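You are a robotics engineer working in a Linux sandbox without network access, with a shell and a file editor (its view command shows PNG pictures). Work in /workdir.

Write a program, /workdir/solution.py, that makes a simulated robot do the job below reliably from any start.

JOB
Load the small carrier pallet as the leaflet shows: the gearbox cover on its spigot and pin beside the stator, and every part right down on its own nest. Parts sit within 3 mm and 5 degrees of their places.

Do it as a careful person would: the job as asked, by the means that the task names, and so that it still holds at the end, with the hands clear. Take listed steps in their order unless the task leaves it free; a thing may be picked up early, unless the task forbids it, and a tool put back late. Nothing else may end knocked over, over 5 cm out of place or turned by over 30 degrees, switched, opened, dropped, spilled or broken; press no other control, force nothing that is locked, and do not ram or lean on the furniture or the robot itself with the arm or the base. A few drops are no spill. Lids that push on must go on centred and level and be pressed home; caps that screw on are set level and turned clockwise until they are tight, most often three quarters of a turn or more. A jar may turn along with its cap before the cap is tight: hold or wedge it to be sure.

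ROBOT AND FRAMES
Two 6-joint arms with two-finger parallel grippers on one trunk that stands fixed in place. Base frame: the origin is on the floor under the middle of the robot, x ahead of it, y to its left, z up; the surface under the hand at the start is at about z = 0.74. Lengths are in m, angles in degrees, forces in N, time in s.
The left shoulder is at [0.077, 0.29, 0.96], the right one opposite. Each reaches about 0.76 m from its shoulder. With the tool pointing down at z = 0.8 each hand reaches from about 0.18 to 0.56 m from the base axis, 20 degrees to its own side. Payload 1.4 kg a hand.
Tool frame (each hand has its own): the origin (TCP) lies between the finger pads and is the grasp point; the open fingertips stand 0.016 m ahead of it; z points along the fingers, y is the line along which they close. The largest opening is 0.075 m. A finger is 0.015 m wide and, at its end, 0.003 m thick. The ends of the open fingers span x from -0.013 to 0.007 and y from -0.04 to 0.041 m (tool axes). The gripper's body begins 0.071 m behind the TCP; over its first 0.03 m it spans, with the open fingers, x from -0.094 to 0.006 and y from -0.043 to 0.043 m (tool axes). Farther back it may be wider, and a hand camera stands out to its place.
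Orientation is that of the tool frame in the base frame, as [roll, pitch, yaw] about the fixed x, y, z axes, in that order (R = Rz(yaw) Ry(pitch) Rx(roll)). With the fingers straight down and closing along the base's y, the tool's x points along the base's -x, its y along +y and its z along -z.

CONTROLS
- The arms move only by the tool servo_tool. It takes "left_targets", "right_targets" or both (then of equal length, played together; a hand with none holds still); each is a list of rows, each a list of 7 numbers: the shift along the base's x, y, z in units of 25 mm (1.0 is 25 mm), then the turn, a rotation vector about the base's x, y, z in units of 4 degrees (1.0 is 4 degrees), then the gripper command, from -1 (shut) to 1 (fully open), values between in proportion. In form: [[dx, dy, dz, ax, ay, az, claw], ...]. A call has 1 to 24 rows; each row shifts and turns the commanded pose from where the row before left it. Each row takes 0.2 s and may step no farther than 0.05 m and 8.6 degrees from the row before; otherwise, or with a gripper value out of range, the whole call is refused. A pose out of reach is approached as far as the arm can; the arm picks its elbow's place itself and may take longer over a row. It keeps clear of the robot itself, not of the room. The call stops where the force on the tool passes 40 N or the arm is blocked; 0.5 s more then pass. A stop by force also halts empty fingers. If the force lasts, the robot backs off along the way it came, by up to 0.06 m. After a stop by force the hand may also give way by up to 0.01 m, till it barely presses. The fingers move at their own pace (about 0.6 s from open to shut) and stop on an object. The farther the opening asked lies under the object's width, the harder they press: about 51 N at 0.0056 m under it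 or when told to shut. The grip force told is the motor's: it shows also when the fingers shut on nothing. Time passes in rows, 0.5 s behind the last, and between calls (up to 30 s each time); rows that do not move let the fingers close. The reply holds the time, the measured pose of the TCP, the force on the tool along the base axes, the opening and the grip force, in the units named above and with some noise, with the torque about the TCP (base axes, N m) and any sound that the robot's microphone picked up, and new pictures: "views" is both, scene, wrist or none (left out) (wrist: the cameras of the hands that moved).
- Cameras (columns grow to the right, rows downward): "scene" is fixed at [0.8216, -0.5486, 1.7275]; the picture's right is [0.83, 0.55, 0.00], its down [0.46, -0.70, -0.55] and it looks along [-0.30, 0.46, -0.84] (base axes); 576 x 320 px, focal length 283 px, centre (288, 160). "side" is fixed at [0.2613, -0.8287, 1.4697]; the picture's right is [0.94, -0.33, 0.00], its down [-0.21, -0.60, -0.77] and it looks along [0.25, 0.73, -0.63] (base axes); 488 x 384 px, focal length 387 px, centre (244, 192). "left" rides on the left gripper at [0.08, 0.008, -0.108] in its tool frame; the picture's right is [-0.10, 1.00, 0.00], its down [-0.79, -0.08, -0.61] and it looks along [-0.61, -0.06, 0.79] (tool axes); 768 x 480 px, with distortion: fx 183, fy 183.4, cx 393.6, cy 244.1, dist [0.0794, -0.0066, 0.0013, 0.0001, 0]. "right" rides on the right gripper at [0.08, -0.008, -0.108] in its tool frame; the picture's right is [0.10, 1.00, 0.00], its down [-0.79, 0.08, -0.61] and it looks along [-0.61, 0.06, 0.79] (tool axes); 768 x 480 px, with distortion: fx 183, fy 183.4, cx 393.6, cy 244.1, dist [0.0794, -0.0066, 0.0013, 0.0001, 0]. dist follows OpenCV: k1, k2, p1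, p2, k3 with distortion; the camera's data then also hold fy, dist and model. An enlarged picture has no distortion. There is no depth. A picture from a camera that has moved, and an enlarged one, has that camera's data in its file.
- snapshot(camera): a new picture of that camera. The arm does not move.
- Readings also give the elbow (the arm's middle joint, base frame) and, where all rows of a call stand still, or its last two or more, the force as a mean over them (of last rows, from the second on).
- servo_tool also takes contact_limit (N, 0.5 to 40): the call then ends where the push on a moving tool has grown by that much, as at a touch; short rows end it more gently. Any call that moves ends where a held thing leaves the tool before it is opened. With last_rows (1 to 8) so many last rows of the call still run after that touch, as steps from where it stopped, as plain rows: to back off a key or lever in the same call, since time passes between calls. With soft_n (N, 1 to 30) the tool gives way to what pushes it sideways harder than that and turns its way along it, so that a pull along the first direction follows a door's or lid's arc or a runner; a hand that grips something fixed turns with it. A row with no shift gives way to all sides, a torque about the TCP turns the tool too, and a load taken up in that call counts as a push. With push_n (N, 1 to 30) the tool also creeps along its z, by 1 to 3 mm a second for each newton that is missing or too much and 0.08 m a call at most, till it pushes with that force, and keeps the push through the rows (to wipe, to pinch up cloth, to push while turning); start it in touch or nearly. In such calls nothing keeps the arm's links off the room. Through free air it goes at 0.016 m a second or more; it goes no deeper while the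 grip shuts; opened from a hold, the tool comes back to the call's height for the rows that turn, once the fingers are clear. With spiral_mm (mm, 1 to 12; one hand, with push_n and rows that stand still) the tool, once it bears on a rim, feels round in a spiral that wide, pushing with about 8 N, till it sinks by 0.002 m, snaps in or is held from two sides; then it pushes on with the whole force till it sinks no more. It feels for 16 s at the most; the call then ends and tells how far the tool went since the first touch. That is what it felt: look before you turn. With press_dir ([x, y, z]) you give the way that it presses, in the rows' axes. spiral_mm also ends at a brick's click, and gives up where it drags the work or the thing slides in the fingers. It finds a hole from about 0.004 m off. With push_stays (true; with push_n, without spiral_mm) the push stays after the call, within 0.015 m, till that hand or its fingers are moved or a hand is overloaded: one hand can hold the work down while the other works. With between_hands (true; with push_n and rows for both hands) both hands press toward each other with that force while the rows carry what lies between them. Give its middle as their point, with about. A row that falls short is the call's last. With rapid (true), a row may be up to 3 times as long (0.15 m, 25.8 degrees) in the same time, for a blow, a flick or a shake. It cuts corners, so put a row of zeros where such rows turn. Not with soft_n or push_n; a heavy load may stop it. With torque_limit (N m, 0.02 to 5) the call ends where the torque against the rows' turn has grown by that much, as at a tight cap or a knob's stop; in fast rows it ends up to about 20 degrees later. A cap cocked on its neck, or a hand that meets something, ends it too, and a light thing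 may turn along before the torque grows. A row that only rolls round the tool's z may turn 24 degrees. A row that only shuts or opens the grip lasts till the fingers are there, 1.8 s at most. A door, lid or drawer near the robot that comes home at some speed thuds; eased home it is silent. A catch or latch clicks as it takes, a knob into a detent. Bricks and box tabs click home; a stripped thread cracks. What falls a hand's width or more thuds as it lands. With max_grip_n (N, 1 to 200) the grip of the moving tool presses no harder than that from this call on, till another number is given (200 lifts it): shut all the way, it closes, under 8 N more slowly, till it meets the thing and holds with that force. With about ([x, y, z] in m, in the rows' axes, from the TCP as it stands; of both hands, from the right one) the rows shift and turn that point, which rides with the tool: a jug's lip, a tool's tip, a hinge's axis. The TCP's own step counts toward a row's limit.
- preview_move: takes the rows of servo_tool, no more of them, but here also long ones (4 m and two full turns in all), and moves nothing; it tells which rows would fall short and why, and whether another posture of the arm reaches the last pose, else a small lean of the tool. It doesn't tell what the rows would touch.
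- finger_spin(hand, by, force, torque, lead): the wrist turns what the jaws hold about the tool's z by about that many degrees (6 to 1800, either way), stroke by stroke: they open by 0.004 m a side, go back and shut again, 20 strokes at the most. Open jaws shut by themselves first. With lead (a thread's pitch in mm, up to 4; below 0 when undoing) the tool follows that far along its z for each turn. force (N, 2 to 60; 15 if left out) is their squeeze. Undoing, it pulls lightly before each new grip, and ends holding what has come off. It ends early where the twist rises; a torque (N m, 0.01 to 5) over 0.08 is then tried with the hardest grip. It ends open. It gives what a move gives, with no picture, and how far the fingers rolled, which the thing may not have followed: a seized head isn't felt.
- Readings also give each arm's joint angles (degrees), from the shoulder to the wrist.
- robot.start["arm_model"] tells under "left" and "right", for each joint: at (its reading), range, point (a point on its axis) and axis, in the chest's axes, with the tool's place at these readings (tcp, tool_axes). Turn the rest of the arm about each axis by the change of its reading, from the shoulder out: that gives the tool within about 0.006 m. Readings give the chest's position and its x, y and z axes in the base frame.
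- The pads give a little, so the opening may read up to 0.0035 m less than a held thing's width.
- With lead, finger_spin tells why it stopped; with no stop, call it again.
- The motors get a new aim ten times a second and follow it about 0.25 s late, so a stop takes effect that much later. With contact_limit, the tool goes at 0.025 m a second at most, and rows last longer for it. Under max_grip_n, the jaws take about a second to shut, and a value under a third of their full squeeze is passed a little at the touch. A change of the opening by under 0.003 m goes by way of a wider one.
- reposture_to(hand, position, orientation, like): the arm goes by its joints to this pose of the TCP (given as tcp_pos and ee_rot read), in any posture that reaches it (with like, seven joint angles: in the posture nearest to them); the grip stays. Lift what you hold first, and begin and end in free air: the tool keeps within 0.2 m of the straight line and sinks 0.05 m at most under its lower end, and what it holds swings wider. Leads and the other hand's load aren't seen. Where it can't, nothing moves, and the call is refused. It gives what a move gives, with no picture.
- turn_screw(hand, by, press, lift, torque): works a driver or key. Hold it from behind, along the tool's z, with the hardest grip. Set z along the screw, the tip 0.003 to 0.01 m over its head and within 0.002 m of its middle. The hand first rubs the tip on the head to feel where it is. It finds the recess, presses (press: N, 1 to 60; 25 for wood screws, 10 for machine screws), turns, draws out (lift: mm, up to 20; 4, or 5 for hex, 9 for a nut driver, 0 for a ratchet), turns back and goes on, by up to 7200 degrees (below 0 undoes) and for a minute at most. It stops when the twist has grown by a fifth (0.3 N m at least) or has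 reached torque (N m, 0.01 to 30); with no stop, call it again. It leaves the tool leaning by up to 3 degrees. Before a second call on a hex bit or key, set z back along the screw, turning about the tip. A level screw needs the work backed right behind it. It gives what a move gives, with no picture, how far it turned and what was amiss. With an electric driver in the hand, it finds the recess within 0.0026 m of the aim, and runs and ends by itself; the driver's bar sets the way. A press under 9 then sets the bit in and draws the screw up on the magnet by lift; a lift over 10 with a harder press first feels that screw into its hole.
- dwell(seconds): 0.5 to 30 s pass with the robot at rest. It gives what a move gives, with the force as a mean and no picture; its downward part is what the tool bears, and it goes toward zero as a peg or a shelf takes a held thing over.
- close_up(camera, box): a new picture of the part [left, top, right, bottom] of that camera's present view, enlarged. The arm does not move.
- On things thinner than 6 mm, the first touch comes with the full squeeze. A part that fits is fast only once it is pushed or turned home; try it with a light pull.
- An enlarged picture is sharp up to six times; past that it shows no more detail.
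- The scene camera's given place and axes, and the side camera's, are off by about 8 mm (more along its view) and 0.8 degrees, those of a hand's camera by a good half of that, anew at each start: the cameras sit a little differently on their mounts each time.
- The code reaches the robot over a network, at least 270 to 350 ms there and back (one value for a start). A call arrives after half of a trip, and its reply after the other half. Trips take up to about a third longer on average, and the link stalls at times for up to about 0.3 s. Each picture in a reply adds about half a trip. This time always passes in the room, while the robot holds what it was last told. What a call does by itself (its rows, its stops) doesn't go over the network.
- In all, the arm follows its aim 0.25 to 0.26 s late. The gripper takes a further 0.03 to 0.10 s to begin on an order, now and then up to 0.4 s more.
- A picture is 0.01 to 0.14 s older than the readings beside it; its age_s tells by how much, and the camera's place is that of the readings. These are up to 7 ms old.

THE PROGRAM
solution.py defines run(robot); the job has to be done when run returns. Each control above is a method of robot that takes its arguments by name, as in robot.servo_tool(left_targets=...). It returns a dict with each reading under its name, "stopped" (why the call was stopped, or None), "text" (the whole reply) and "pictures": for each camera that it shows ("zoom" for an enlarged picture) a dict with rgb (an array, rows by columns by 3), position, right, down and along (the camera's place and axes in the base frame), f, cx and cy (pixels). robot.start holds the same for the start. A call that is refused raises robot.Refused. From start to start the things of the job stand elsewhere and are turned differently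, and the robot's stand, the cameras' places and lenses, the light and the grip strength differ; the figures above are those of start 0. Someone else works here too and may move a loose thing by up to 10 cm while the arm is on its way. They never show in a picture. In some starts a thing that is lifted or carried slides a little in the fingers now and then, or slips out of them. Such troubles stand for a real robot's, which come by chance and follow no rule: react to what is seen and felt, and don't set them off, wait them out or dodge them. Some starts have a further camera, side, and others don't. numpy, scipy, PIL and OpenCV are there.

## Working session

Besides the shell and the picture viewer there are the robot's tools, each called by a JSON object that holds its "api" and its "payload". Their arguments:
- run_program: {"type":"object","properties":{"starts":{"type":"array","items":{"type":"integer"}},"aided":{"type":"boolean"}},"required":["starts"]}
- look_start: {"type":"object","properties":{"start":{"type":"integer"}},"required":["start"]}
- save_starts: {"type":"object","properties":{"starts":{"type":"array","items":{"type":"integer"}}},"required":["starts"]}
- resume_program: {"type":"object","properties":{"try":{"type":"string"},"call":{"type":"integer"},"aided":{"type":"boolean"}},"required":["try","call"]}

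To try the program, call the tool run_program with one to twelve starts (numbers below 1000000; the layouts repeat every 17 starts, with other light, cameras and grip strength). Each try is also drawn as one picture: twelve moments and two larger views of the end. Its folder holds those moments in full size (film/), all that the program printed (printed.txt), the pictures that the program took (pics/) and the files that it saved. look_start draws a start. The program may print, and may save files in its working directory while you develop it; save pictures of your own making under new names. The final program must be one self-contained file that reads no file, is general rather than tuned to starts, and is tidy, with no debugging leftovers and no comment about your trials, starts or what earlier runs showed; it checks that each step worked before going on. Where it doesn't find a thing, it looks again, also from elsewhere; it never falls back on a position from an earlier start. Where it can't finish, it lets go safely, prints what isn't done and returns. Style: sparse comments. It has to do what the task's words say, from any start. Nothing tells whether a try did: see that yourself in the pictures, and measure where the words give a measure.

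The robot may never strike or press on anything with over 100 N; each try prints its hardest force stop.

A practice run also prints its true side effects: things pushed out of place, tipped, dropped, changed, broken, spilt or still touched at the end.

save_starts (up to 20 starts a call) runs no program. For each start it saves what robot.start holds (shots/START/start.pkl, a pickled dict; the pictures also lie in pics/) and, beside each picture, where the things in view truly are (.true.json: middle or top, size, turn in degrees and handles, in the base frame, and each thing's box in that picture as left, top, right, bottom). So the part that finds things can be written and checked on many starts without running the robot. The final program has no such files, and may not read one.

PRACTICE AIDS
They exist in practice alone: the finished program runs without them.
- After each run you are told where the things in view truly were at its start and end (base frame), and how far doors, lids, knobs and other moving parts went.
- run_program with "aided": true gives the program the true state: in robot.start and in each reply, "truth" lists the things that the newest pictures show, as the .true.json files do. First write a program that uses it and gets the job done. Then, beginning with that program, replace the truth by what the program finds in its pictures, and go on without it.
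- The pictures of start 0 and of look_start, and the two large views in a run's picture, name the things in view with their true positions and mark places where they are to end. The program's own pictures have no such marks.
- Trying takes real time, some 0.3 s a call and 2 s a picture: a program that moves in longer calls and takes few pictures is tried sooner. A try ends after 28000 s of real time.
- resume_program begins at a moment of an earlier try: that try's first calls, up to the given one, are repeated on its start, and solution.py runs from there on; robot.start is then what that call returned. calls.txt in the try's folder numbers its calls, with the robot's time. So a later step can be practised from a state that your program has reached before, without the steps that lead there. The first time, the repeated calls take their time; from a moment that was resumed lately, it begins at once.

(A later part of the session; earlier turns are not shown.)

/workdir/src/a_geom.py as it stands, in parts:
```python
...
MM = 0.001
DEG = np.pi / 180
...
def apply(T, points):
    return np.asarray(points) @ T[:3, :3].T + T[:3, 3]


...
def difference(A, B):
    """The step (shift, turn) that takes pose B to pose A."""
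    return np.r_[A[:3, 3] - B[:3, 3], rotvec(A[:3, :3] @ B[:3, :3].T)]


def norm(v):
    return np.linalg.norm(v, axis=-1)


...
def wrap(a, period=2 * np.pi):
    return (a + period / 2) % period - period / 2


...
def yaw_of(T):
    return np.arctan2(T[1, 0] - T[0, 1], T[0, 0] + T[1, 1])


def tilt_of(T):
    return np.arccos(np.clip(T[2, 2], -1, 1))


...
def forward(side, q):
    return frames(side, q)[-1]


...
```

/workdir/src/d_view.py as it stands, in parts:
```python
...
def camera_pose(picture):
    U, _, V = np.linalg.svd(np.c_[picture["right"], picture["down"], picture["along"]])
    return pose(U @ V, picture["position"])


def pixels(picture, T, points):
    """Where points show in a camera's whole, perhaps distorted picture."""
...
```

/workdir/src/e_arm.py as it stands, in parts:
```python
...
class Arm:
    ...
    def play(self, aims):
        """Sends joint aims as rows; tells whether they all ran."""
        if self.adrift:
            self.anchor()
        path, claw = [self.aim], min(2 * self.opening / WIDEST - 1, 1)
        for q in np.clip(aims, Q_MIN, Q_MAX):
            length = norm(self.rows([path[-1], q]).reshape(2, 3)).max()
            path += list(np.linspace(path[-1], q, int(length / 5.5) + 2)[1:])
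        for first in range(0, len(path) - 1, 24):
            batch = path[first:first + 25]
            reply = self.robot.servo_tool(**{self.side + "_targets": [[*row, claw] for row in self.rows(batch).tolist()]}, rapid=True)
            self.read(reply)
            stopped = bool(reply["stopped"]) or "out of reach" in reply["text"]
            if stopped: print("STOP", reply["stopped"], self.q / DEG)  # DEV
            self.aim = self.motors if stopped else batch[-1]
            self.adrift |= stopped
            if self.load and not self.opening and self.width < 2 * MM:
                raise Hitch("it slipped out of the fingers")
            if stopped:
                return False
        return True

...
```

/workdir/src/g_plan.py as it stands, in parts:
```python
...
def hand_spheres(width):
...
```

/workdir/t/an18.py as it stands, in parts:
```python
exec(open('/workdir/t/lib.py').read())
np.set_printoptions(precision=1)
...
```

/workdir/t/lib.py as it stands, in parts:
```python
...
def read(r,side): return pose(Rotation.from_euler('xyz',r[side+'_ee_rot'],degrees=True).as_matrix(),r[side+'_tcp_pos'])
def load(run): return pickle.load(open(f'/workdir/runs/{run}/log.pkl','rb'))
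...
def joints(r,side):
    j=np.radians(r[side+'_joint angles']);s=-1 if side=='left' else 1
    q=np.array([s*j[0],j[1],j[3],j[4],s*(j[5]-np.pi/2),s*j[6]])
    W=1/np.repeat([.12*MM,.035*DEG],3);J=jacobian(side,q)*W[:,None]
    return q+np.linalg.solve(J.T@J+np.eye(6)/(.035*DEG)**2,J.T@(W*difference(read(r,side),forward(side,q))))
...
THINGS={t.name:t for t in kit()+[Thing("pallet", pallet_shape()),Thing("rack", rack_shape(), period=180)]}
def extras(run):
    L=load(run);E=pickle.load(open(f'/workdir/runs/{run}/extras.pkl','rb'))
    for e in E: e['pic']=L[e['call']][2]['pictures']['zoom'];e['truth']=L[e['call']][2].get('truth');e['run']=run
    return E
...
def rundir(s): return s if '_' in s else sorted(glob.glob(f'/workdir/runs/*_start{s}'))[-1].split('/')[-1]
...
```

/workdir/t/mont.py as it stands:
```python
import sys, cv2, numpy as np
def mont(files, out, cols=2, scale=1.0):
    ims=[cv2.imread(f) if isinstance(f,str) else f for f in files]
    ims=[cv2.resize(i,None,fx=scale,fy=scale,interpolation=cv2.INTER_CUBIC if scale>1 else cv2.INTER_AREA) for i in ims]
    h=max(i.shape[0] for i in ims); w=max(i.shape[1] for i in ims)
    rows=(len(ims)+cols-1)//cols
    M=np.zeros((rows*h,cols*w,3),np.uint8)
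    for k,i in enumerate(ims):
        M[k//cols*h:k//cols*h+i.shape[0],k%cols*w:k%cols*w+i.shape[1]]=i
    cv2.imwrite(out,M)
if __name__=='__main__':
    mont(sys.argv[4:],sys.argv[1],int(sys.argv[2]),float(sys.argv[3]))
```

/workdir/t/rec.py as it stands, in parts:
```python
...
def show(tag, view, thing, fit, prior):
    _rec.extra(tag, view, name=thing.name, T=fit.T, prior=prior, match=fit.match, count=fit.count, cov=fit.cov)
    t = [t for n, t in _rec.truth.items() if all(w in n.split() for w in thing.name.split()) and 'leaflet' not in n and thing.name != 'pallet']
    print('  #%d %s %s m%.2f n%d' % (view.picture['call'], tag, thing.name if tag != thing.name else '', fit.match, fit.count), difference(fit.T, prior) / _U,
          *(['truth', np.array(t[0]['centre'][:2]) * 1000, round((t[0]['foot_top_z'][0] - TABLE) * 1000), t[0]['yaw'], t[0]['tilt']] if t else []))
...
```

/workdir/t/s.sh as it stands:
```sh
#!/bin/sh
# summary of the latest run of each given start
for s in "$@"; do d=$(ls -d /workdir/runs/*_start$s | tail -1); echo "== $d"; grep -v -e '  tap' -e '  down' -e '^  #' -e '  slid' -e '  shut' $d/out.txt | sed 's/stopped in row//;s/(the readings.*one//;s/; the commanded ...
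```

{"api": "run_program", "payload": {"starts": [14,2,3,6], "aided": true}}

```text
start 14: the program ran to its end; ended at 2646 s after 1857 calls; force stops 1, the hardest at 40 N; side effects: none; picture: runs/018_start14/film.png
truly, at the start (base frame, m): small gearbox cover middle [0.617, 0.448, 0.763], turned -93.0 degrees; small wound stator middle [0.726, -0.25, 0.762], turned 116.0 degrees; small end shield middle [0.322, 0.384, 0.756], turned 82.0 degrees; small drive gear middle [0.354, -0.192, 0.753], turned 16.0 degrees; pinion shaft middle [0.292, -0.324, 0.77], turned -59.0 degrees; finished rotor middle [0.587, -0.186, 0.782], turned -171.0 degrees; wide sealed bearing middle [0.297, 0.015, 0.747], turned -100.0 degrees; narrow sealed bearing middle [0.377, -0.292, 0.745], turned -2.0 degrees; small carrier pallet middle [0.57, 0.1, 0.766], turned -90.0 degrees
truly, at the end (base frame, m): small gearbox cover middle [0.64, 0.183, 0.801], turned -90.0 degrees; small wound stator middle [0.64, -0.005, 0.789], turned -89.0 degrees; small end shield middle [0.495, 0.218, 0.79], turned -91.0 degrees; small drive gear middle [0.518, 0.108, 0.783], turned 58.0 degrees; pinion shaft middle [0.292, -0.324, 0.77], turned -59.0 degrees; finished rotor middle [0.486, 0.03, 0.806], turned -146.0 degrees; wide sealed bearing middle [0.52, -0.048, 0.777], turned -125.0 degrees; narrow sealed bearing middle [0.456, -0.048, 0.775], turned 28.0 degrees
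7 -0.5 -0.6  1.2  0.1 -0. ] truth [456. -48.] 30 28.0 0
Not on its nest: pinion

start 2: the program ran to its end; ended at 1056 s after 606 calls; force stops 1, the hardest at 40 N; side effects: none; picture: runs/018_start2/film.png
truly, at the start (base frame, m): small gearbox cover middle [0.752, 0.369, 0.763], turned 27.0 degrees; small wound stator middle [0.794, -0.38, 0.762], turned -121.0 degrees; small end shield middle [0.468, 0.305, 0.756], turned 155.0 degrees; small drive gear middle [0.349, -0.206, 0.753], turned 139.0 degrees; pinion shaft middle [0.454, -0.443, 0.77], turned -102.0 degrees; finished rotor middle [0.408, -0.055, 0.782], turned 164.0 degrees; wide sealed bearing middle [0.496, -0.266, 0.747], turned -143.0 degrees; narrow sealed bearing middle [0.516, -0.376, 0.745], turned 120.0 degrees; small carrier pallet middle [0.62, 0.0, 0.766], turned -90.0 degrees
truly, at the end (base frame, m): small gearbox cover middle [0.69, 0.083, 0.801], turned -90.0 degrees; small wound stator middle [0.69, -0.104, 0.789], turned -87.0 degrees; small end shield middle [0.546, 0.118, 0.79], turned -90.0 degrees; small drive gear middle [0.568, 0.008, 0.783], turned 163.0 degrees; pinion shaft middle [0.504, 0.008, 0.794], turned -47.0 degrees; finished rotor middle [0.536, -0.07, 0.806], turned 164.0 degrees; wide sealed bearing middle [0.57, -0.148, 0.777], turned -133.0 degrees; narrow sealed bearing middle [0.506, -0.148, 0.775], turned 165.0 degrees
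.1  0.   0.1  0. ] truth [504.   8.] 24 -47.0 0
Not on its nest: narrow bearing

start 3: the program ran to its end; ended at 8307 s after 5376 calls; force stops 776, the hardest at 60 N; side effects: none; picture: runs/018_start3/film.png
truly, at the start (base frame, m): small gearbox cover middle [0.691, 0.372, 0.763], turned -20.0 degrees; small wound stator middle [0.746, -0.344, 0.762], turned -17.0 degrees; small end shield middle [0.484, 0.449, 0.756], turned 78.0 degrees; small drive gear middle [0.451, -0.288, 0.753], turned -41.0 degrees; pinion shaft middle [0.34, -0.387, 0.781], turned 93.0 degrees; finished rotor middle [0.561, -0.176, 0.768], turned -4.0 degrees; wide sealed bearing middle [0.332, -0.175, 0.747], turned 102.0 degrees; narrow sealed bearing middle [0.33, -0.398, 0.745], turned 51.0 degrees; small carrier pallet middle [0.57, 0.05, 0.766], turned -90.0 degrees
truly, at the end (base frame, m): small gearbox cover middle [0.641, 0.134, 0.801], turned -90.0 degrees; small wound stator middle [0.64, -0.054, 0.789], turned -88.0 degrees; small end shield middle [0.497, 0.169, 0.79], turned -90.0 degrees; small drive gear middle [0.244, -0.282, 0.753], turned -55.0 degrees; pinion shaft middle [0.455, 0.059, 0.794], turned 152.0 degrees; finished rotor middle [0.487, -0.019, 0.806], turned -152.0 degrees; wide sealed bearing middle [0.247, -0.22, 0.747], turned 77.0 degrees; narrow sealed bearing middle [0.457, -0.097, 0.775], turned 97.0 degrees
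ruth [455.  59.] 24 152.0 0
Not on its nest: gear, wide bearing, narrow bearing

start 6: the program ran to its end; ended at 2794 s after 1768 calls; force stops 6, the hardest at 40 N; side effects: none; picture: runs/018_start6/film.png
truly, at the start (base frame, m): small gearbox cover middle [0.68, 0.312, 0.763], turned 9.0 degrees; small wound stator middle [0.723, -0.399, 0.762], turned -82.0 degrees; small end shield middle [0.426, 0.239, 0.756], turned 62.0 degrees; small drive gear middle [0.313, -0.269, 0.753], turned 67.0 degrees; pinion shaft middle [0.281, -0.371, 0.77], turned -24.0 degrees; finished rotor middle [0.453, -0.366, 0.766], turned 91.0 degrees; wide sealed bearing middle [0.521, -0.532, 0.747], turned -68.0 degrees; narrow sealed bearing middle [0.413, -0.285, 0.745], turned -148.0 degrees; small carrier pallet middle [0.57, -0.05, 0.766], turned -90.0 degrees
truly, at the end (base frame, m): small gearbox cover middle [0.64, 0.033, 0.801], turned -90.0 degrees; small wound stator middle [0.638, -0.153, 0.789], turned -53.0 degrees; small end shield middle [0.495, 0.069, 0.79], turned -90.0 degrees; small drive gear middle [0.518, -0.041, 0.783], turned 92.0 degrees; pinion shaft middle [0.281, -0.371, 0.77], turned -24.0 degrees; finished rotor middle [0.485, -0.119, 0.806], turned -46.0 degrees; wide sealed bearing middle [0.519, -0.197, 0.777], turned -23.0 degrees; narrow sealed bearing middle [0.455, -0.197, 0.775], turned -147.0 degrees
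truth [ 455. -197.] 30 -147.0 0
Not on its nest: stator, narrow bearing, pinion
```

```bash
cd /workdir && t/s.sh 14 2 3 6
```

```text
== /workdir/runs/018_start14
plan cover 2.3/2.2 here 1.0 left tilt 35 [0 40.] [69 105 38 0.]
cover: it is not where it was
plan cover 4.6/3.6 here 2.5 left tilt 50 [0 40.] [69 105 38 0.]
plan stator 18.6/5.2 here 2.9 right tilt 50 [42.5 26 ] [-280 -180 0 -85.]
plan stator 4.5/2.6 here 0.2 left tilt 45 [42.5 26 ] [69 -105 27 0.]
  settle 8 [0.6 -0.2 0.8 0.1 0.2 0 ]
plan rotor 1.6/1.4 here 0.7 right tilt 25 [0 54.] [-83 -70 24 25.]
  settle 11 [-0 0.5 -0.2 -0 0 -0.1]
plan gear 2.1/1.1 here 0.3 left tilt 30 [0 30.] [-51 8 30 40.]
plan shield 1.1/0.8 here 0.2 left tilt 0 [0 30.] [-75 118 34 0.]
  settle 12 [-0.8 0.2 -1.4 -0 0.1 0 ]
plan wide bearing 2.9/2.7 here 0.9 right tilt 20 [0 47.] [-49 -148 30 -25.]
plan narrow bearing 2.6/2.5 here 0.9 right tilt 10 [0 35.] [-113 -148 30 30.]
STOP  2 (right hand): the force on the tool passed its limit at 40 N  [1.4 29.5 123.1 18.7 -0.4 1.9]
plan pinion 1.7/0.5 here 0.1 right tilt 30 [0 14.] [-115 8 24 50.]
STOP None [-6.3 -12.6 159.4 3.1 -0.2 3.7]
STOP None [-6.4 -12.6 159.4 3.1 -0.3 3.8]
STOP None [-6.4 -12.6 159.4 3.1 -0.3 3.8]
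STOP None [-6.5 -12.6 159.4 3.1 -0.3 3.8]
STOP None [-6.5 -12.6 159.4 3.1 -0.3 3.8]
STOP None [-6.5 -12.6 159.4 3 -0.3 3.8]
STOP None [-6.5 -12.6 159.4 3 -0.2 3.8]
STOP None [-6.5 -12.6 159.4 3 -0.3 3.8]
STOP None [-6.5 -12.6 159.4 3 -0.3 3.8]
STOP None [-6.5 -12.6 159.4 3 -0.3 3.8]
STOP None [-6.5 -12.6 159.4 3 -0.3 3.8]
STOP None [-6.5 -12.6 159.5 3 -0.3 3.8]
STOP None [-6.5 -12.6 159.5 3 -0.3 3.8]
STOP None [-6.5 -12.6 159.5 3 -0.3 3.8]
STOP None [-6.5 -12.6 159.5 3 -0.3 3.8]
STOP None [-6.5 -12.6 159.5 3 -0.3 3.8]
STOP None [-6.5 -12.6 159.5 3 -0.3 3.8]
STOP None [-6.5 -12.6 159.5 3 -0.3 3.8]
  settle 18 [-0.3 0.4 -20.3 -0.1 0.4 0 ]
pinion: the fingers do not get round it
plan pinion 1.7/0.5 here 0.1 right tilt 30 [0 14.] [-115 8 24 50.]
STOP None [-6.9 -13.6 159.7 3.3 -0.3 3.4]
STOP None [-6.9 -13.6 159.7 3.2 -0.3 3.4]
STOP None [-6.9 -13.5 159.7 3.2 -0.3 3.4]
STOP None [-6.9 -13.4 159.8 3.2 -0.2 3.4]
== /workdir/runs/018_start2
plan cover 16.3/5.0 here 2.6 left tilt 55 [0 40.] [20 360 0 75.]
plan cover 4.7/3.4 here 1.1 left tilt 50 [0 40.] [69 105 38 0.]
  hooked [-8.1 4 -16 -0.2 0.4 -0.2] [-11 81 40 -2 -3 84.] 58
  pulled [-5.5 2.8 -8.3 0.2 1.7 -0.1] [0.2 1 1.1 5.8 0.2 -0.6]
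plan stator inf/inf here inf
  hooked [-2.9 -0.3 -3.2 -0.5 0.8 -0.3] [-11 76 45 8 -3 84.] 47
  pulled [-2.6 1 -4.7 0.3 0.5 -0.3] [0.1 0.7 1.7 4.4 0.1 -0.5]
plan stator 7.5/7.4 here 5.0 right tilt 50 [-42.5 26 ] [69 -105 27 0.]
STOP  2 (right hand): the force on the tool passed its limit at 40 N  [-6.4 68.5 56.6 5.5 17.6 11 ]
  settle 10 [-0 -0.6 -1.1 -0.1 -0.8 0.2]
  settle 11 [-0.6 0.1 -2.8 -0 0.3 0.1]
plan rotor 1.2/1.1 here 0.3 right tilt 20 [0 54.] [-83 -70 24 0.]
  settle 11 [0.7 0.1 0.5 0.1 0.1 -0 ]
plan gear 2.6/1.8 here 0.3 right tilt 35 [0 30.] [-51 8 30 25.]
plan shield 2.3/1.2 here 0.3 left tilt 20 [0 30.] [-75 118 34 0.]
plan wide bearing 2.9/2.8 here 1.0 right tilt 20 [0 47.] [-49 -148 30 10.]
plan narrow bearing 2.7/2.7 here 1.1 right tilt 10 [0 35.] [-113 -148 30 30.]
  settle 8 [0.1 0.2 0 -0 0.1 -0 ]
plan pinion 1.4/1.1 here 0.2 right tilt 25 [0 14.] [-115 8 24 55.]
  settle 10 [0.4 -0.1 -2.8 0 -0.1 -0 ]
plan narrow bearing 2.8/2.8 here 1.2 right tilt 15 [0 35.] [-113 -148 30 5.]
plan narrow bearing 2.7/2.7 here 1.1 right tilt 15 [0 35.] [-113 -148 30 10.]
Not on its nest: narrow bearing
cpu 101
== /workdir/runs/018_start3
plan cover 2.4/2.1 here 1.1 left tilt 35 [0 40.] [69 105 38 0.]
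plan stator 15.7/4.7 here 2.6 right tilt 50 [-42.5 26 ] [-40 -540 0 5.]
STOP  2 (right hand): the force on the tool passed its limit at 40 N  [-6.2 71.9 49.4 7 8.8 11.3]
STOP  10 (right hand): the arm was blocked [-6 70.6 47.5 13.1 8.6 11.3]
plan stator 3.6/2.5 here 0.4 right tilt 40 [-42.5 26 ] [69 -105 27 0.]
  settle 8 [0.6 0.4 2.2 0.1 -0.2 -0 ]
  settle 9 [0.2 0.3 2.2 0.2 -0.4 0 ]
plan rotor 12.6/3.0 here 1.4 right tilt 90 [0 54.] [-220 -162 25 -0.]
  settle 18 [16 -0.6 -7.6 1.4 -9.8 -2 ]
STOP  2 (right hand): the force on the tool passed its limit at 40 N  [2.6 40.3 150.1 -82.7 -87 -6.9]
STOP  2 (right hand): the force on the tool passed its limit at 42 N  [2.6 40.5 149.9 -83.2 -87 -6 ]
STOP  2 (right hand): the force on the tool passed its limit at 40 N  [2.6 40.3 149.8 -82.4 -87.5 -6.6]
STOP  2 (right hand): the force on the tool passed its limit at 40 N  [2.6 40.4 149.7 -82.3 -87.5 -6.6]
STOP  2 (right hand): the force on the tool passed its limit at 42 N  [2.5 40.6 149.2 -82.4 -87.8 -5.4]
STOP  2 (right hand): the force on the tool passed its limit at 40 N  [2.4 40.9 149.1 -83.3 -88 -4.5]
STOP  2 (right hand): the force on the tool passed its limit at 43 N  [2.4 39.9 149 -79.4 -88.3 -7.2]
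STOP  2 (right hand): the force on the tool passed its limit at 40 N  [2.4 40 149 -79.8 -88.3 -7 ]
STOP  2 (right hand): the force on the tool passed its limit at 40 N  [2.4 40.1 148.9 -80 -88.2 -6.6]
STOP  2 (right hand): the force on the tool passed its limit at 40 N  [2.4 39.8 148.9 -78.9 -88.4 -7.7]
STOP  2 (right hand): the force on the tool passed its limit at 41 N  [2.2 40.2 148.9 -80.3 -89 -6.6]
STOP  2 (right hand): the force on the tool passed its limit at 40 N  [2.2 39.9 148.9 -79.2 -88.9 -7.4]
STOP  2 (right hand): the force on the tool passed its limit at 40 N  [2.2 39.5 148.8 -77.8 -89.2 -8.5]
STOP  3 (right hand): the force on the tool passed its limit at 43 N  [2.2 39.5 148.8 -77.6 -88.6 -8.5]
STOP  3 (right hand): the force on the tool passed its limit at 44 N  [2.2 39.8 148.8 -78.6 -88.7 -7.9]
STOP  2 (right hand): the force on the tool passed its limit at 40 N  [2.2 40.5 148.7 -81.3 -88.7 -5.7]
STOP  2 (right hand): the force on the tool passed its limit at 43 N  [1.9 39.9 148.7 -78.7 -89.5 -7.8]
  settle 18 [20.3 0.1 -15.4 0.6 -11.4 -4.9]
STOP  2 (right hand): the force on the tool passed its limit at 42 N  [1.9 41.7 147.2 -83.1 -89.5 -1.2]
STOP  2 (right hand): the force on the tool passed its limit at 40 N  [1.8 41 147.1 -80.4 -89.8 -3.2]
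STOP  2 (right hand): the force on the tool passed its limit at 40 N  [1.8 41.2 146.9 -81 -88.8 -2.2]
STOP  2 (right hand): the force on the tool passed its limit at 40 N  [1.9 41.3 147.4 -82.2 -88.8 -2.4]
STOP  2 (right hand): the force on the tool passed its limit at 40 N  [1.9 41.1 147.3 -81.3 -88.9 -2.7]
STOP  2 (right hand): the force on the tool passed its limit at 40 N  [1.9 41 147.2 -80.6 -89.5 -3.3]
STOP  2 (right hand): the force on the tool passed its limit at 40 N  [1.7 41.1 147.1 -80.7 -89.9 -3.3]
STOP  2 (right hand): the force on the tool passed its limit at 40 N  [1.7 41 147.1 -80.5 -88.9 -3 ]
STOP  2 (right hand): the force on the tool passed its limit at 41 N  [1.7 41.3 147.5 -82.1 -89.7 -3 ]
STOP  2 (right hand): the force on the tool passed its limit at 40 N  [1.7 41.2 147.4 -82 -89 -2.7]
  settle 18 [13.4 0.2 -12.7 1.2 -12.5 0.8]
STOP  2 (right hand): the force on the tool passed its limit at 40 N  [1.8 40.6 147.4 -79.6 -90.2 -5 ]
STOP  2 (right hand): the force on the tool passed its limit at 43 N  [1.6 40.9 147.2 -80.1 -90.2 -4.1]
== /workdir/runs/018_start6
plan cover 4.1/2.7 here 1.1 left tilt 45 [0 40.] [69 105 38 0.]
plan stator 4.1/3.7 here 2.0 right tilt 45 [42.5 26 ] [69 -105 27 0.]
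plan rotor 11.9/1.8 here 0.3 right tilt 90 [0 54.] [-140 -323 27 62.]
STOP  7 (right hand): the force on the tool passed its limit at 40 N  [7.9 75.2 53 80.1 47.3 -29 ]
  settle 18 [-67.3 12.4 15.9 -12 37 -10.8]
STOP  3 (right hand): the arm was blocked (forearm on something outside) [9.9 75.8 56.8 80.6 64.2 -24 ]
STOP  3 (right hand): the arm was blocked (forearm on something outside) [9.8 75.5 57.8 80.6 65.6 -23.3]
  settle 18 [-59 1.1 3 -10.4 28.5 -22.5]
STOP  10 (right hand): the arm was blocked (forearm on something outside) [13.4 73.4 62.9 81.5 65.6 -4.7]
  settle 18 [-62.1 1.4 -5.5 -13.7 29.8 -3.4]
STOP  2 (right hand): the arm was blocked [13.9 66.7 76.4 64.3 75.1 -24.5]
STOP  4 (right hand): the arm was blocked (forearm on something outside) [13.8 66.9 76.5 63.6 77.3 -28.1]
STOP  4 (right hand): the arm was blocked [13.9 66.3 77.9 60.3 75.6 -27.1]
STOP  4 (right hand): the arm was blocked (forearm on something outside) [14.5 65.5 79.4 59.4 76.6 -32.1]
STOP  4 (right hand): the arm was blocked [16 65.1 80.1 63.5 78.7 -31.7]
STOP  3 (right hand): the arm was blocked [17.4 65.9 80.1 66.2 77.8 -28.9]
STOP  3 (right hand): the arm was blocked (forearm on something outside) [17.9 65.1 81.6 64.2 75 -28.8]
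STOP  4 (right hand): the arm was blocked (forearm on something outside) [17.9 65 82.1 63.7 75.5 -31.9]
STOP  4 (right hand): the arm was blocked (forearm on something outside) [17.9 65.3 81.8 65.8 78.1 -33.2]
STOP  3 (right hand): the arm was blocked (forearm on something outside) [18 64.5 83.3 63.7 76.1 -32.5]
STOP  4 (right hand): the arm was blocked (forearm on something outside) [18 64.3 83.6 63.5 76.9 -34.2]
STOP  3 (right hand): the arm was blocked (forearm on something outside) [18.1 63.9 84.7 63 76.2 -34.6]
STOP  3 (right hand): the arm was blocked (forearm on something outside) [18.1 63.5 85.6 62.1 76.3 -33.3]
STOP  4 (right hand): the arm was blocked (forearm on something outside) [18.2 64 85 63.8 77.9 -35 ]
STOP  3 (right hand): the arm was blocked (forearm on something outside) [18.2 63.9 86.1 63.1 79.2 -33.7]
  settle 18 [-46.5 -18.5 -15.9 -10.5 20.8 -13.1]
STOP  2 (right hand): the arm was blocked [18.5 66.5 78.4 75.6 77.5 -18.8]
STOP  2 (right hand): the arm was blocked (forearm on something outside) [18.5 65.6 80.3 73.6 77.8 -23.3]
STOP  3 (right hand): the arm was blocked (forearm on something outside) [18.5 65.3 80.8 74.9 77.3 -23.4]
STOP  3 (right hand): the arm was blocked (forearm on something outside) [18.5 65.4 80.6 75.8 77.4 -23 ]
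STOP  2 (right hand): the arm was blocked (forearm on something outside) [18.5 65 81.7 73.9 77.6 -24 ]
STOP  3 (right hand): the arm was blocked (forearm on something outside) [18.5 64.5 82.9 72.4 78 -26.5]
  settle 18 [-35.2 -12.4 -35.7 -8.5 14.1 -0.4]
STOP  2 (right hand): the arm was blocked (forearm on something outside) [18 63.2 86.3 75.1 80.3 -23.8]
  settle 18 [-34.6 -11.8 -37.4 -8.3 15.2 -1.6]
STOP  4 (right hand): the arm was blocked (forearm on something outside) [17.9 65.5 80.7 83 78.5 -4.6]
  settle 18 [-35.6 -11.1 -36.3 -8.3 14.3 0.6]
  settle 18 [-27.2 -9.9 -34.1 -8.3 13.6 -0.8]
STOP  11 (right hand): the arm was blocked (forearm on something outside) [18.2 65.3 82 82.8 80.9 -9.1]
  settle 18 [-30.8 -9.4 -35 -8.5 13.6 0.7]
```

```bash
cd /workdir && cat > t/an19.py <<'E'
exec(open('/workdir/t/lib.py').read())
import re,collections
np.set_printoptions(precision=0)
for r in sys.argv[1:]:
    r=rundir(r);L=load(r);seen=collections.Counter()
    for i,(n,k,R,_) in enumerate(L):
        for l in R['text'].split('\n'):
            if 'out of reach' in l or l.startswith('stopped') or 'sound' in l or 'heard' in l:
                key=re.sub(r'[\d.]+','#',l)[:150];seen[key]+=1
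                if seen[key]==1:
                    side='left' if 'left_targets' in k else 'right';print(r,i,l.replace('; the commanded pose is now the measured one','').replace('(the readings are from after the stop)','')[:230],joints(R,side)/DEG)
print([(j['range']) for j in L[0][2]['arm_model']['right']['joints']] if 'joints' in L[0][2]['arm_model']['right'] else L[0][2]['arm_model']['right'])
E
python3 t/an19.py 14 3 6 | sed 's/  */ /g' | head -40; ls runs/018_start6/film
```

```text
018_start14 404 stopped in row 2 (right hand): the force on the tool passed its limit at 40 N [ 1. 29. 123. 19. -0. 2.]
018_start14 442 right hand out of reach, approached as far as the arm can: row 1 (row 1: the arm would meet the robot's body; short by 0.015 m and 3.0 degrees) [ -6. -13. 159. 3. -0. 4.]
018_start3 127 stopped in row 2 (right hand): the force on the tool passed its limit at 40 N [-6. 72. 49. 7. 9. 11.]
018_start3 133 stopped in row 10 (right hand): the arm was blocked [-6. 71. 48. 13. 9. 11.]
018_start3 521 right hand out of reach, approached as far as the arm can: row 1 (row 1: joint 4, 5 at its end (1 is at the shoulder); short by 0.005 m and 0.0 degrees) [ 2. 43. 149. -89. -88. -4.]
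018_start3 1139 stopped in row 9 (right hand): the arm was blocked (forearm on something outside) [ 1. 58. 108. 26. -82. 80.]
018_start3 1145 stopped in row 4 (right hand): the arm was blocked (hand on something outside) [ 1. 54. 115. 51. -77. 99.]
018_start3 1147 right hand out of reach, approached as far as the arm can: row 4 (row 4: the arm would meet the robot's body; short by 0.011 m and 6.0 degrees) [ 1. 55. 116. 59. -71. 106.]
018_start3 1174 right hand out of reach, approached as far as the arm can: row 2 (row 2: joint 4, 5, 6 at its end (1 is at the shoulder); short by 0.009 m and 1.0 degrees) [ 4. 58. 119. 87. -86. 118.]
018_start3 4111 heard: thud [ 6. 46. 99. 75. -64. 51.]
018_start3 4111 stopped in row 24 (right hand): the held thing left the tool [ 6. 46. 99. 75. -64. 51.]
018_start6 182 stopped in row 7 (right hand): the force on the tool passed its limit at 40 N [ 8. 75. 53. 80. 47. -29.]
018_start6 204 stopped in row 3 (right hand): the arm was blocked (forearm on something outside) [ 10. 76. 57. 81. 64. -24.]
018_start6 250 stopped in row 2 (right hand): the arm was blocked [ 14. 67. 76. 64. 75. -25.]
018_start6 1475 right hand out of reach, approached as far as the arm can: row 1 (row 1: joint 4 at its end (1 is at the shoulder); short by 0.035 m and 14.0 degrees) [ 13. 73. 30. 74. 20. -50.]
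{'at': [12.6, 8.57, 0.0, 92.24, 78.42, 89.91, 12.08], 'range': [[-148.0, 173.0], [-88.0, 118.0], [0.0, 0.0], [2.0, 175.0], [-88.0, 88.0], [2.0, 178.0], [-118.0, 118.0]], 'point': [[0.06, -0.3, -0.0409], [0.0795, -0.2956, 0.0], [0.0795, -0.2956, 0.0], [0.1179, -0.287, 0.2611], [0.3637, -0.2321, 0.274], [0.4033, -0.2233, 0.2006], [0.3652, -0.2318, 0.1648]], 'axis': [[0.0, 0.0, 1.0], [-0.2181, 0.9759, 0.0], [0.0, 0.0, 0.0], [-0.2181, 0.9759, 0.0], [-0.2181, 0.9759, 0.0], [-0.9758, -0.2181, -0.0135], [0.0128, 0.0044, -0.9999]], 'slides': [False, False, False, False, False, False, False], 'tcp': [0.3229, -0.2316, 0.0332], 'tool_axes': [[-0.9999, -0.0089, -0.0128], [-0.009, 1.0, 0.0043], [0.0128, 0.0044, -0.9999]]}
00_0s.png
01_61s.png
02_157s.png
03_260s.png
04_414s.png
05_630s.png
06_960s.png
07_1183s.png
08_1454s.png
09_1788s.png
10_2321s.png
11_2794s.png
```

View /workdir/runs/018_start6/film.png

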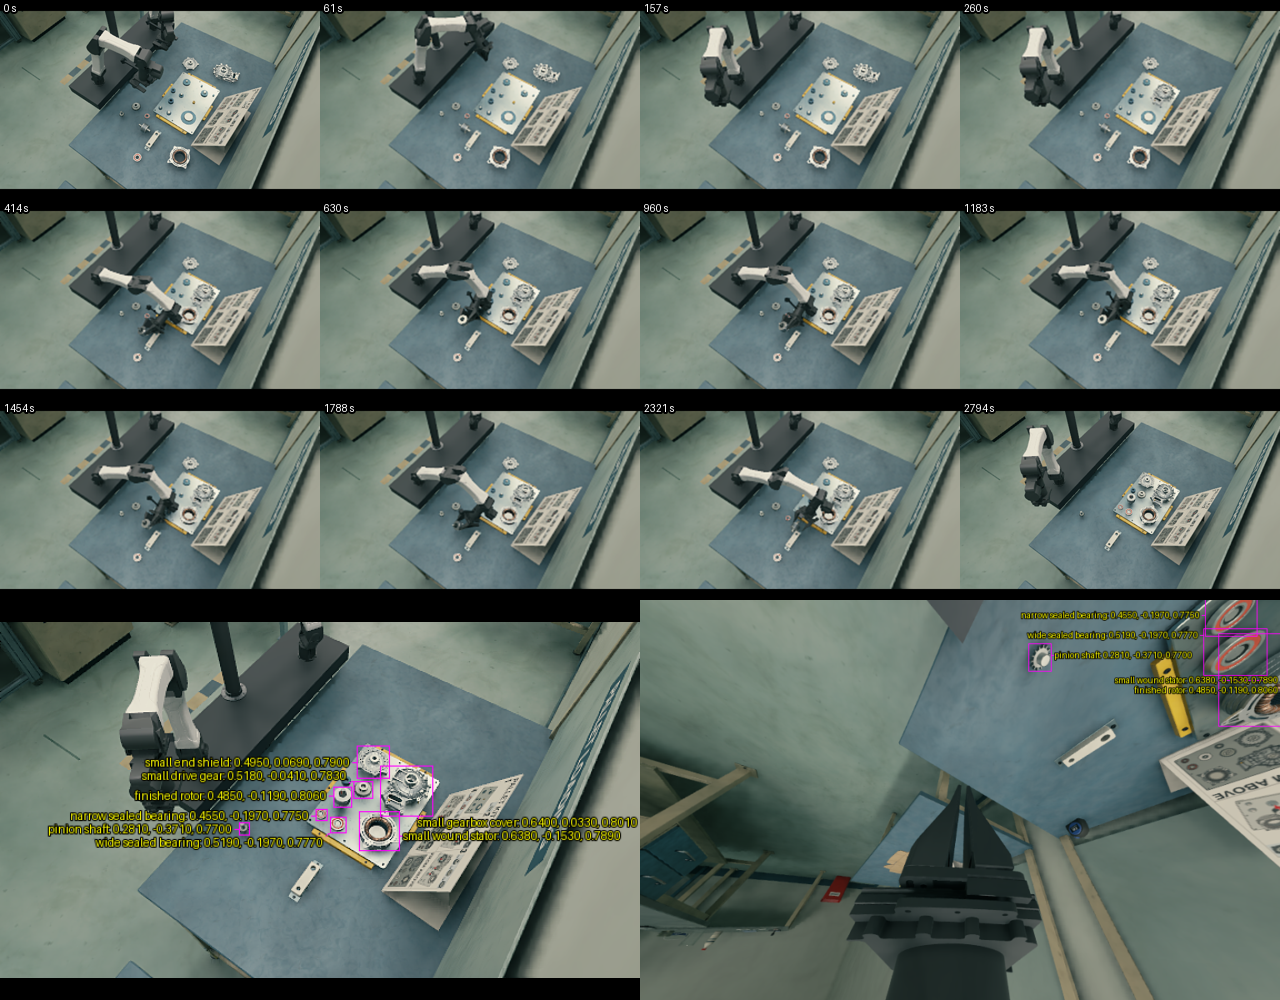

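```bash
cd /workdir && cat > /tmp/b.py <<'E'
exec(open('/workdir/t/lib.py').read())
S=pickle.load(open('shots/0/start.pkl','rb'));ims=[]
for c,box in ('scene',(110,0,380,220)),('side',(0,0,270,300)):
    p=S['pictures'][c];im=cv2.resize(p['rgb'][...,::-1],None,fx=2.5,fy=2.5,interpolation=cv2.INTER_CUBIC);im=cv2.convertScaleAbs(im,alpha=1.5);T=camera_pose(p)
    B=np.array([[x,y,z] for x in(-.1,.1) for y in(-.38,.38) for z in(.86,.9)])
    uv=(pixels(p,T,B)*2.5).astype(int)
    for i in range(8):
        for j in range(i):
            if (B[i]!=B[j]).sum()==1: cv2.line(im,tuple(uv[i]),tuple(uv[j]),(0,0,255))
    ims.append(im[int(box[1]*2.5):int(box[3]*2.5),int(box[0]*2.5):int(box[2]*2.5)])
h=max(i.shape[0] for i in ims);cv2.imwrite('t/a.png',np.hstack([np.pad(i,((0,h-i.shape[0]),(0,0),(0,0))) for i in ims]))
T=forward('right',np.array([-6.4,-12.6,159.4,3.1,-.3,3.8])*DEG);print(apply(T,hand_spheres(.03)[-6:,:3]),T[:3,3])
E
python3 /tmp/b.py
```

```text
[[ 0.261 -0.322  0.95 ]
 [ 0.241 -0.32   0.985]
 [ 0.206 -0.312  0.929]
 [ 0.187 -0.308  0.912]
 [ 0.169 -0.305  0.894]
 [ 0.155 -0.302  0.874]] [ 0.288 -0.322  0.816]
```

View /workdir/t/a.png

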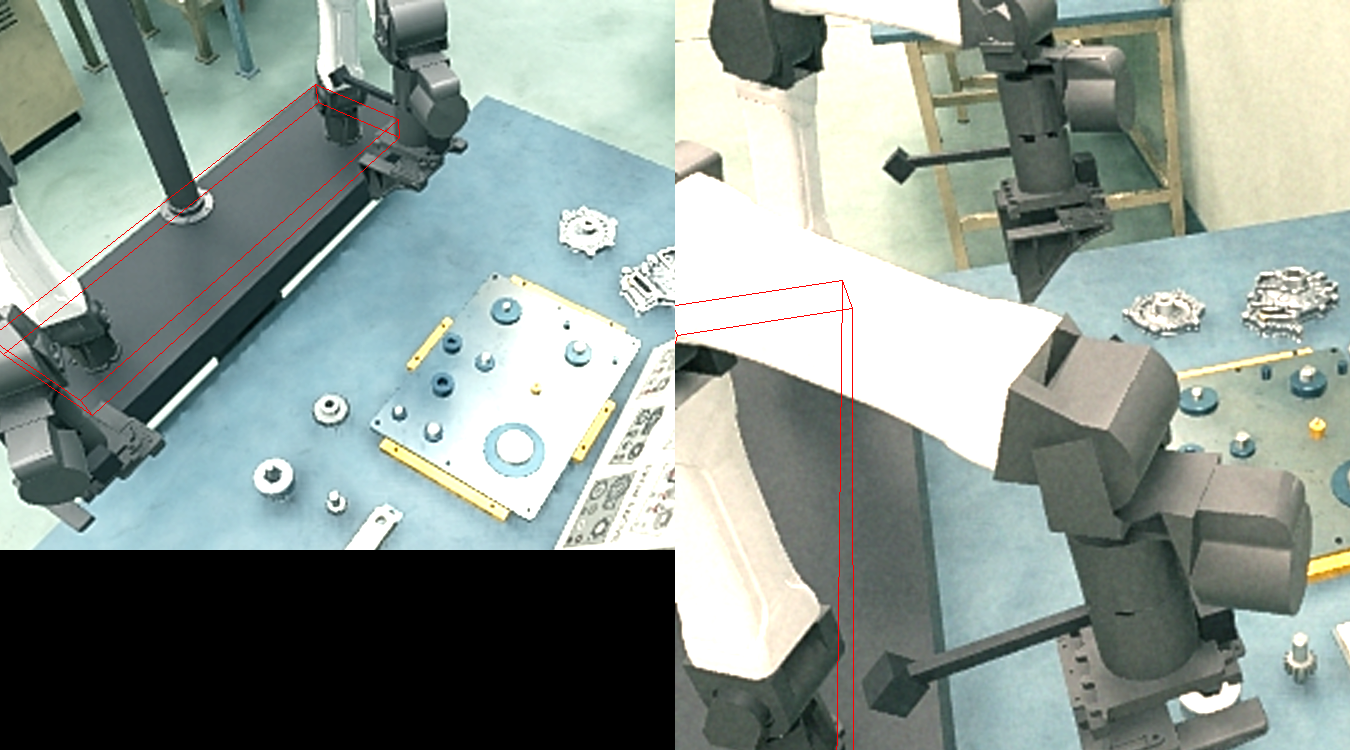

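```bash
cd /workdir && cat > t/an20.py <<'E'
exec(open('/workdir/t/lib.py').read())
np.set_printoptions(precision=1)
for r in sys.argv[1:]:
    r=rundir(r);E=pickle.load(open(f'/workdir/runs/{r}/extras.pkl','rb'));P=[e['prior'] for e in E if e['tag']=='pallet'][-1];print(r)
    for e in E:
        if e['tag'] in('sight','check'):
            d=difference(e['T'],P@THINGS[e['name']].nest)/np.repeat([MM,DEG],3)
            if not THINGS[e['name']].period: d[5]=0
            if norm(d[:2])<15 and (abs(d).max()>1.2 or e['match']<.45): print(' ',e['call'],e['tag'],e['name'],'m%.2f n%d'%(e['match'],e['count']),d[[0,1,2,5]],'tilt %.1f'%(tilt_of(e['T'])/DEG))
E
python3 t/an20.py 14 2 3 6 | sed 's/  */ /g' | head -60
```

```text
018_start14
 104 sight cover m0.48 n560 [-1.3 -1. -0.4 0.1] tilt 0.5
 195 sight stator m0.70 n499 [-1.2 -0.6 -1.6 -0.6] tilt 0.3
 352 sight shield m0.57 n332 [-0.8 0.6 0.4 -0.4] tilt 2.4
 905 check cover m0.60 n656 [-1.9 -0.1 0.5 0.3] tilt 0.1
 905 check shield m0.72 n149 [-0.3 -0. 1.3 -0.2] tilt 1.7
 1391 check cover m0.60 n655 [-1.8 -0.2 0.6 0.3] tilt 0.2
 1391 check shield m0.53 n145 [-1.2 1.1 1. -1.3] tilt 2.9
 1391 check narrow bearing m0.67 n218 [ 0.3 0.6 -0.2 0. ] tilt 1.2
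 1856 check cover m0.59 n656 [-1.8 -0.4 0.8 0.2] tilt 0.1
 1856 check shield m0.53 n138 [-1.3 1.3 0.6 -1.5] tilt 3.0
 1856 check narrow bearing m0.67 n218 [ 0. 0.4 -0.2 0. ] tilt 1.2
018_start2
 257 sight stator m0.70 n493 [-1.9 1. -2.5 1.4] tilt 0.2
 399 sight shield m0.49 n374 [-1.3 -0.2 1.7 -0.2] tilt 1.4
 523 sight pinion m0.60 n143 [-1. -0.5 1.7 0. ] tilt 0.2
 525 check cover m0.53 n588 [-1.8 -1. 0.7 0.2] tilt 0.6
 525 check stator m0.72 n507 [-1.8 0.6 -0.6 1.4] tilt 0.0
 525 check shield m0.58 n386 [-0.7 -1. 2.2 -0.6] tilt 1.1
 525 check narrow bearing m0.00 n0 [-0.2 -0.1 0.4 0. ] tilt 0.0
 525 check pinion m0.65 n144 [-0.9 -0.8 1.7 0. ] tilt 0.1
 565 check cover m0.52 n600 [-1.3 -1.6 0.7 0.1] tilt 0.6
 565 check stator m0.72 n506 [-1.6 -0.2 -0.7 1.4] tilt 0.1
 565 check shield m0.58 n386 [-0.2 -1.4 2.2 -0.6] tilt 1.2
 565 check narrow bearing m0.00 n0 [-0.3 -0.1 0.7 0. ] tilt 0.0
 565 check pinion m0.64 n144 [-0.5 -1.2 1.5 0. ] tilt 0.1
 604 check cover m0.51 n593 [-1.1 -1.6 0.6 0.1] tilt 0.7
 604 check stator m0.72 n506 [-1.7 -0.3 -0.6 1.4] tilt 0.1
 604 check shield m0.58 n386 [-0.1 -1.4 2.2 -0.6] tilt 1.2
 604 check narrow bearing m0.00 n0 [-0.1 0. 0.6 0. ] tilt 0.0
 604 check pinion m0.64 n144 [-0.5 -1.2 1.6 0. ] tilt 0.1
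018_start3
 246 sight stator m0.72 n494 [-0.6 -0. -1.5 0.5] tilt 0.0
 4227 sight shield m0.58 n334 [-0.2 0.6 0.5 -0.3] tilt 2.2
 4510 sight pinion m0.67 n143 [-0.9 0.4 1.6 0. ] tilt 0.5
 4550 check shield m0.56 n384 [ 0.6 0.4 0.9 -0.4] tilt 1.8
 4550 check narrow bearing m0.00 n0 [ 0.4 0.6 -0. 0. ] tilt 0.0
 4550 check pinion m0.70 n144 [ 0.5 -0.9 1.7 0. ] tilt 0.2
 4636 sight rotor m0.77 n186 [0.5 1.2 0.2 0. ] tilt 0.4
 4976 check rotor m0.78 n158 [ 1.2 0.9 -1.1 0. ] tilt 0.3
 4976 check shield m0.58 n384 [ 0.2 0.5 1.1 -0.4] tilt 1.9
 4976 check narrow bearing m0.00 n0 [0.6 0.2 0.1 0. ] tilt 0.3
 4976 check pinion m0.70 n144 [ 0.2 -0.7 1.6 0. ] tilt 0.2
 5311 check stator m0.76 n502 [-1.2 0.3 -0.8 0.6] tilt 0.2
 5311 check shield m0.57 n384 [ 0.1 0.7 0.9 -0.5] tilt 1.8
 5311 check narrow bearing m0.00 n0 [ 0.7 0.2 -0.5 0. ] tilt 0.4
 5311 check pinion m0.70 n144 [ 0.2 -0.7 1.5 0. ] tilt 0.2
018_start6
 163 sight stator m0.73 n496 [-1. 0.5 -3.2 -0.6] tilt 0.3
 1635 sight shield m0.68 n355 [-0.5 0.3 2.6 -0. ] tilt 0.2
 1712 check cover m0.57 n615 [-0.9 -1.3 0.1 0.3] tilt 0.2
 1712 check shield m0.62 n386 [-0.1 -0.8 2. -0.4] tilt 0.7
 1712 check narrow bearing m0.00 n0 [-0.4 0.4 0.3 0. ] tilt 0.0
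 1759 check shield m0.61 n386 [ 0. -1. 1.9 -0.3] tilt 0.7
 1759 check narrow bearing m0.00 n0 [-0.6 0. 0.2 0. ] tilt 0.0
 1766 check cover m0.58 n546 [-0.6 -1.3 0.7 0.4] tilt 0.2
 1766 check stator m0.37 n499 [-0.7 0.2 -3.3 -0.3] tilt 0.9
 1766 check shield m0.61 n385 [ 0.5 -0.7 2.3 -0.3] tilt 0.9
 1766 check narrow bearing m0.00 n0 [-1.5 1. 2.3 0. ] tilt 0.1
```

```bash
cd /workdir && cat > /tmp/b.py <<'E'
exec(open('/workdir/t/lib.py').read())
np.set_printoptions(precision=1)
for n in 'cover','stator','shield':
    D=[]
    for r in '018_start14','018_start2','013_start12','013_start14','014_start6','014_start3':
        for e in extras(r):
            if e['tag']=='sight' and e['name']==n and e['match']>.45:
                t=[t for t in e['truth'] if n in t['name']]
                if t: D.append(wrap((t[0]['yaw']+90)*DEG-yaw_of(e['T']))/DEG)
    print(n,np.mean(D).round(2),np.std(D).round(2),len(D))
print(t)
E
python3 /tmp/b.py; ls start0/pics; cat start0/pics/000_scene.json | head -c 600
```

```text
cover -0.62 0.65 46
stator 0.93 0.63 41
shield -0.35 0.86 9
[{'name': 'small end shield', 'centre': [0.496, 0.168, 0.79], 'size': [0.105, 0.118, 0.032], 'yaw': -91.0, 'tilt': 0, 'foot_top_z': [0.774, 0.806]}]
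000_left.json
000_left.png
000_right.json
000_right.png
000_scene.json
000_scene.png
000_side.json
000_side.png
{"position": [0.8216, -0.5486, 1.7275], "right": [0.8335, 0.5525, 0.0], "down": [0.4625, -0.6978, -0.5469], "along": [-0.3022, 0.4559, -0.8372], "f": 283.1, "cx": 288.0, "cy": 160.0, "age_s": 0.087}
```

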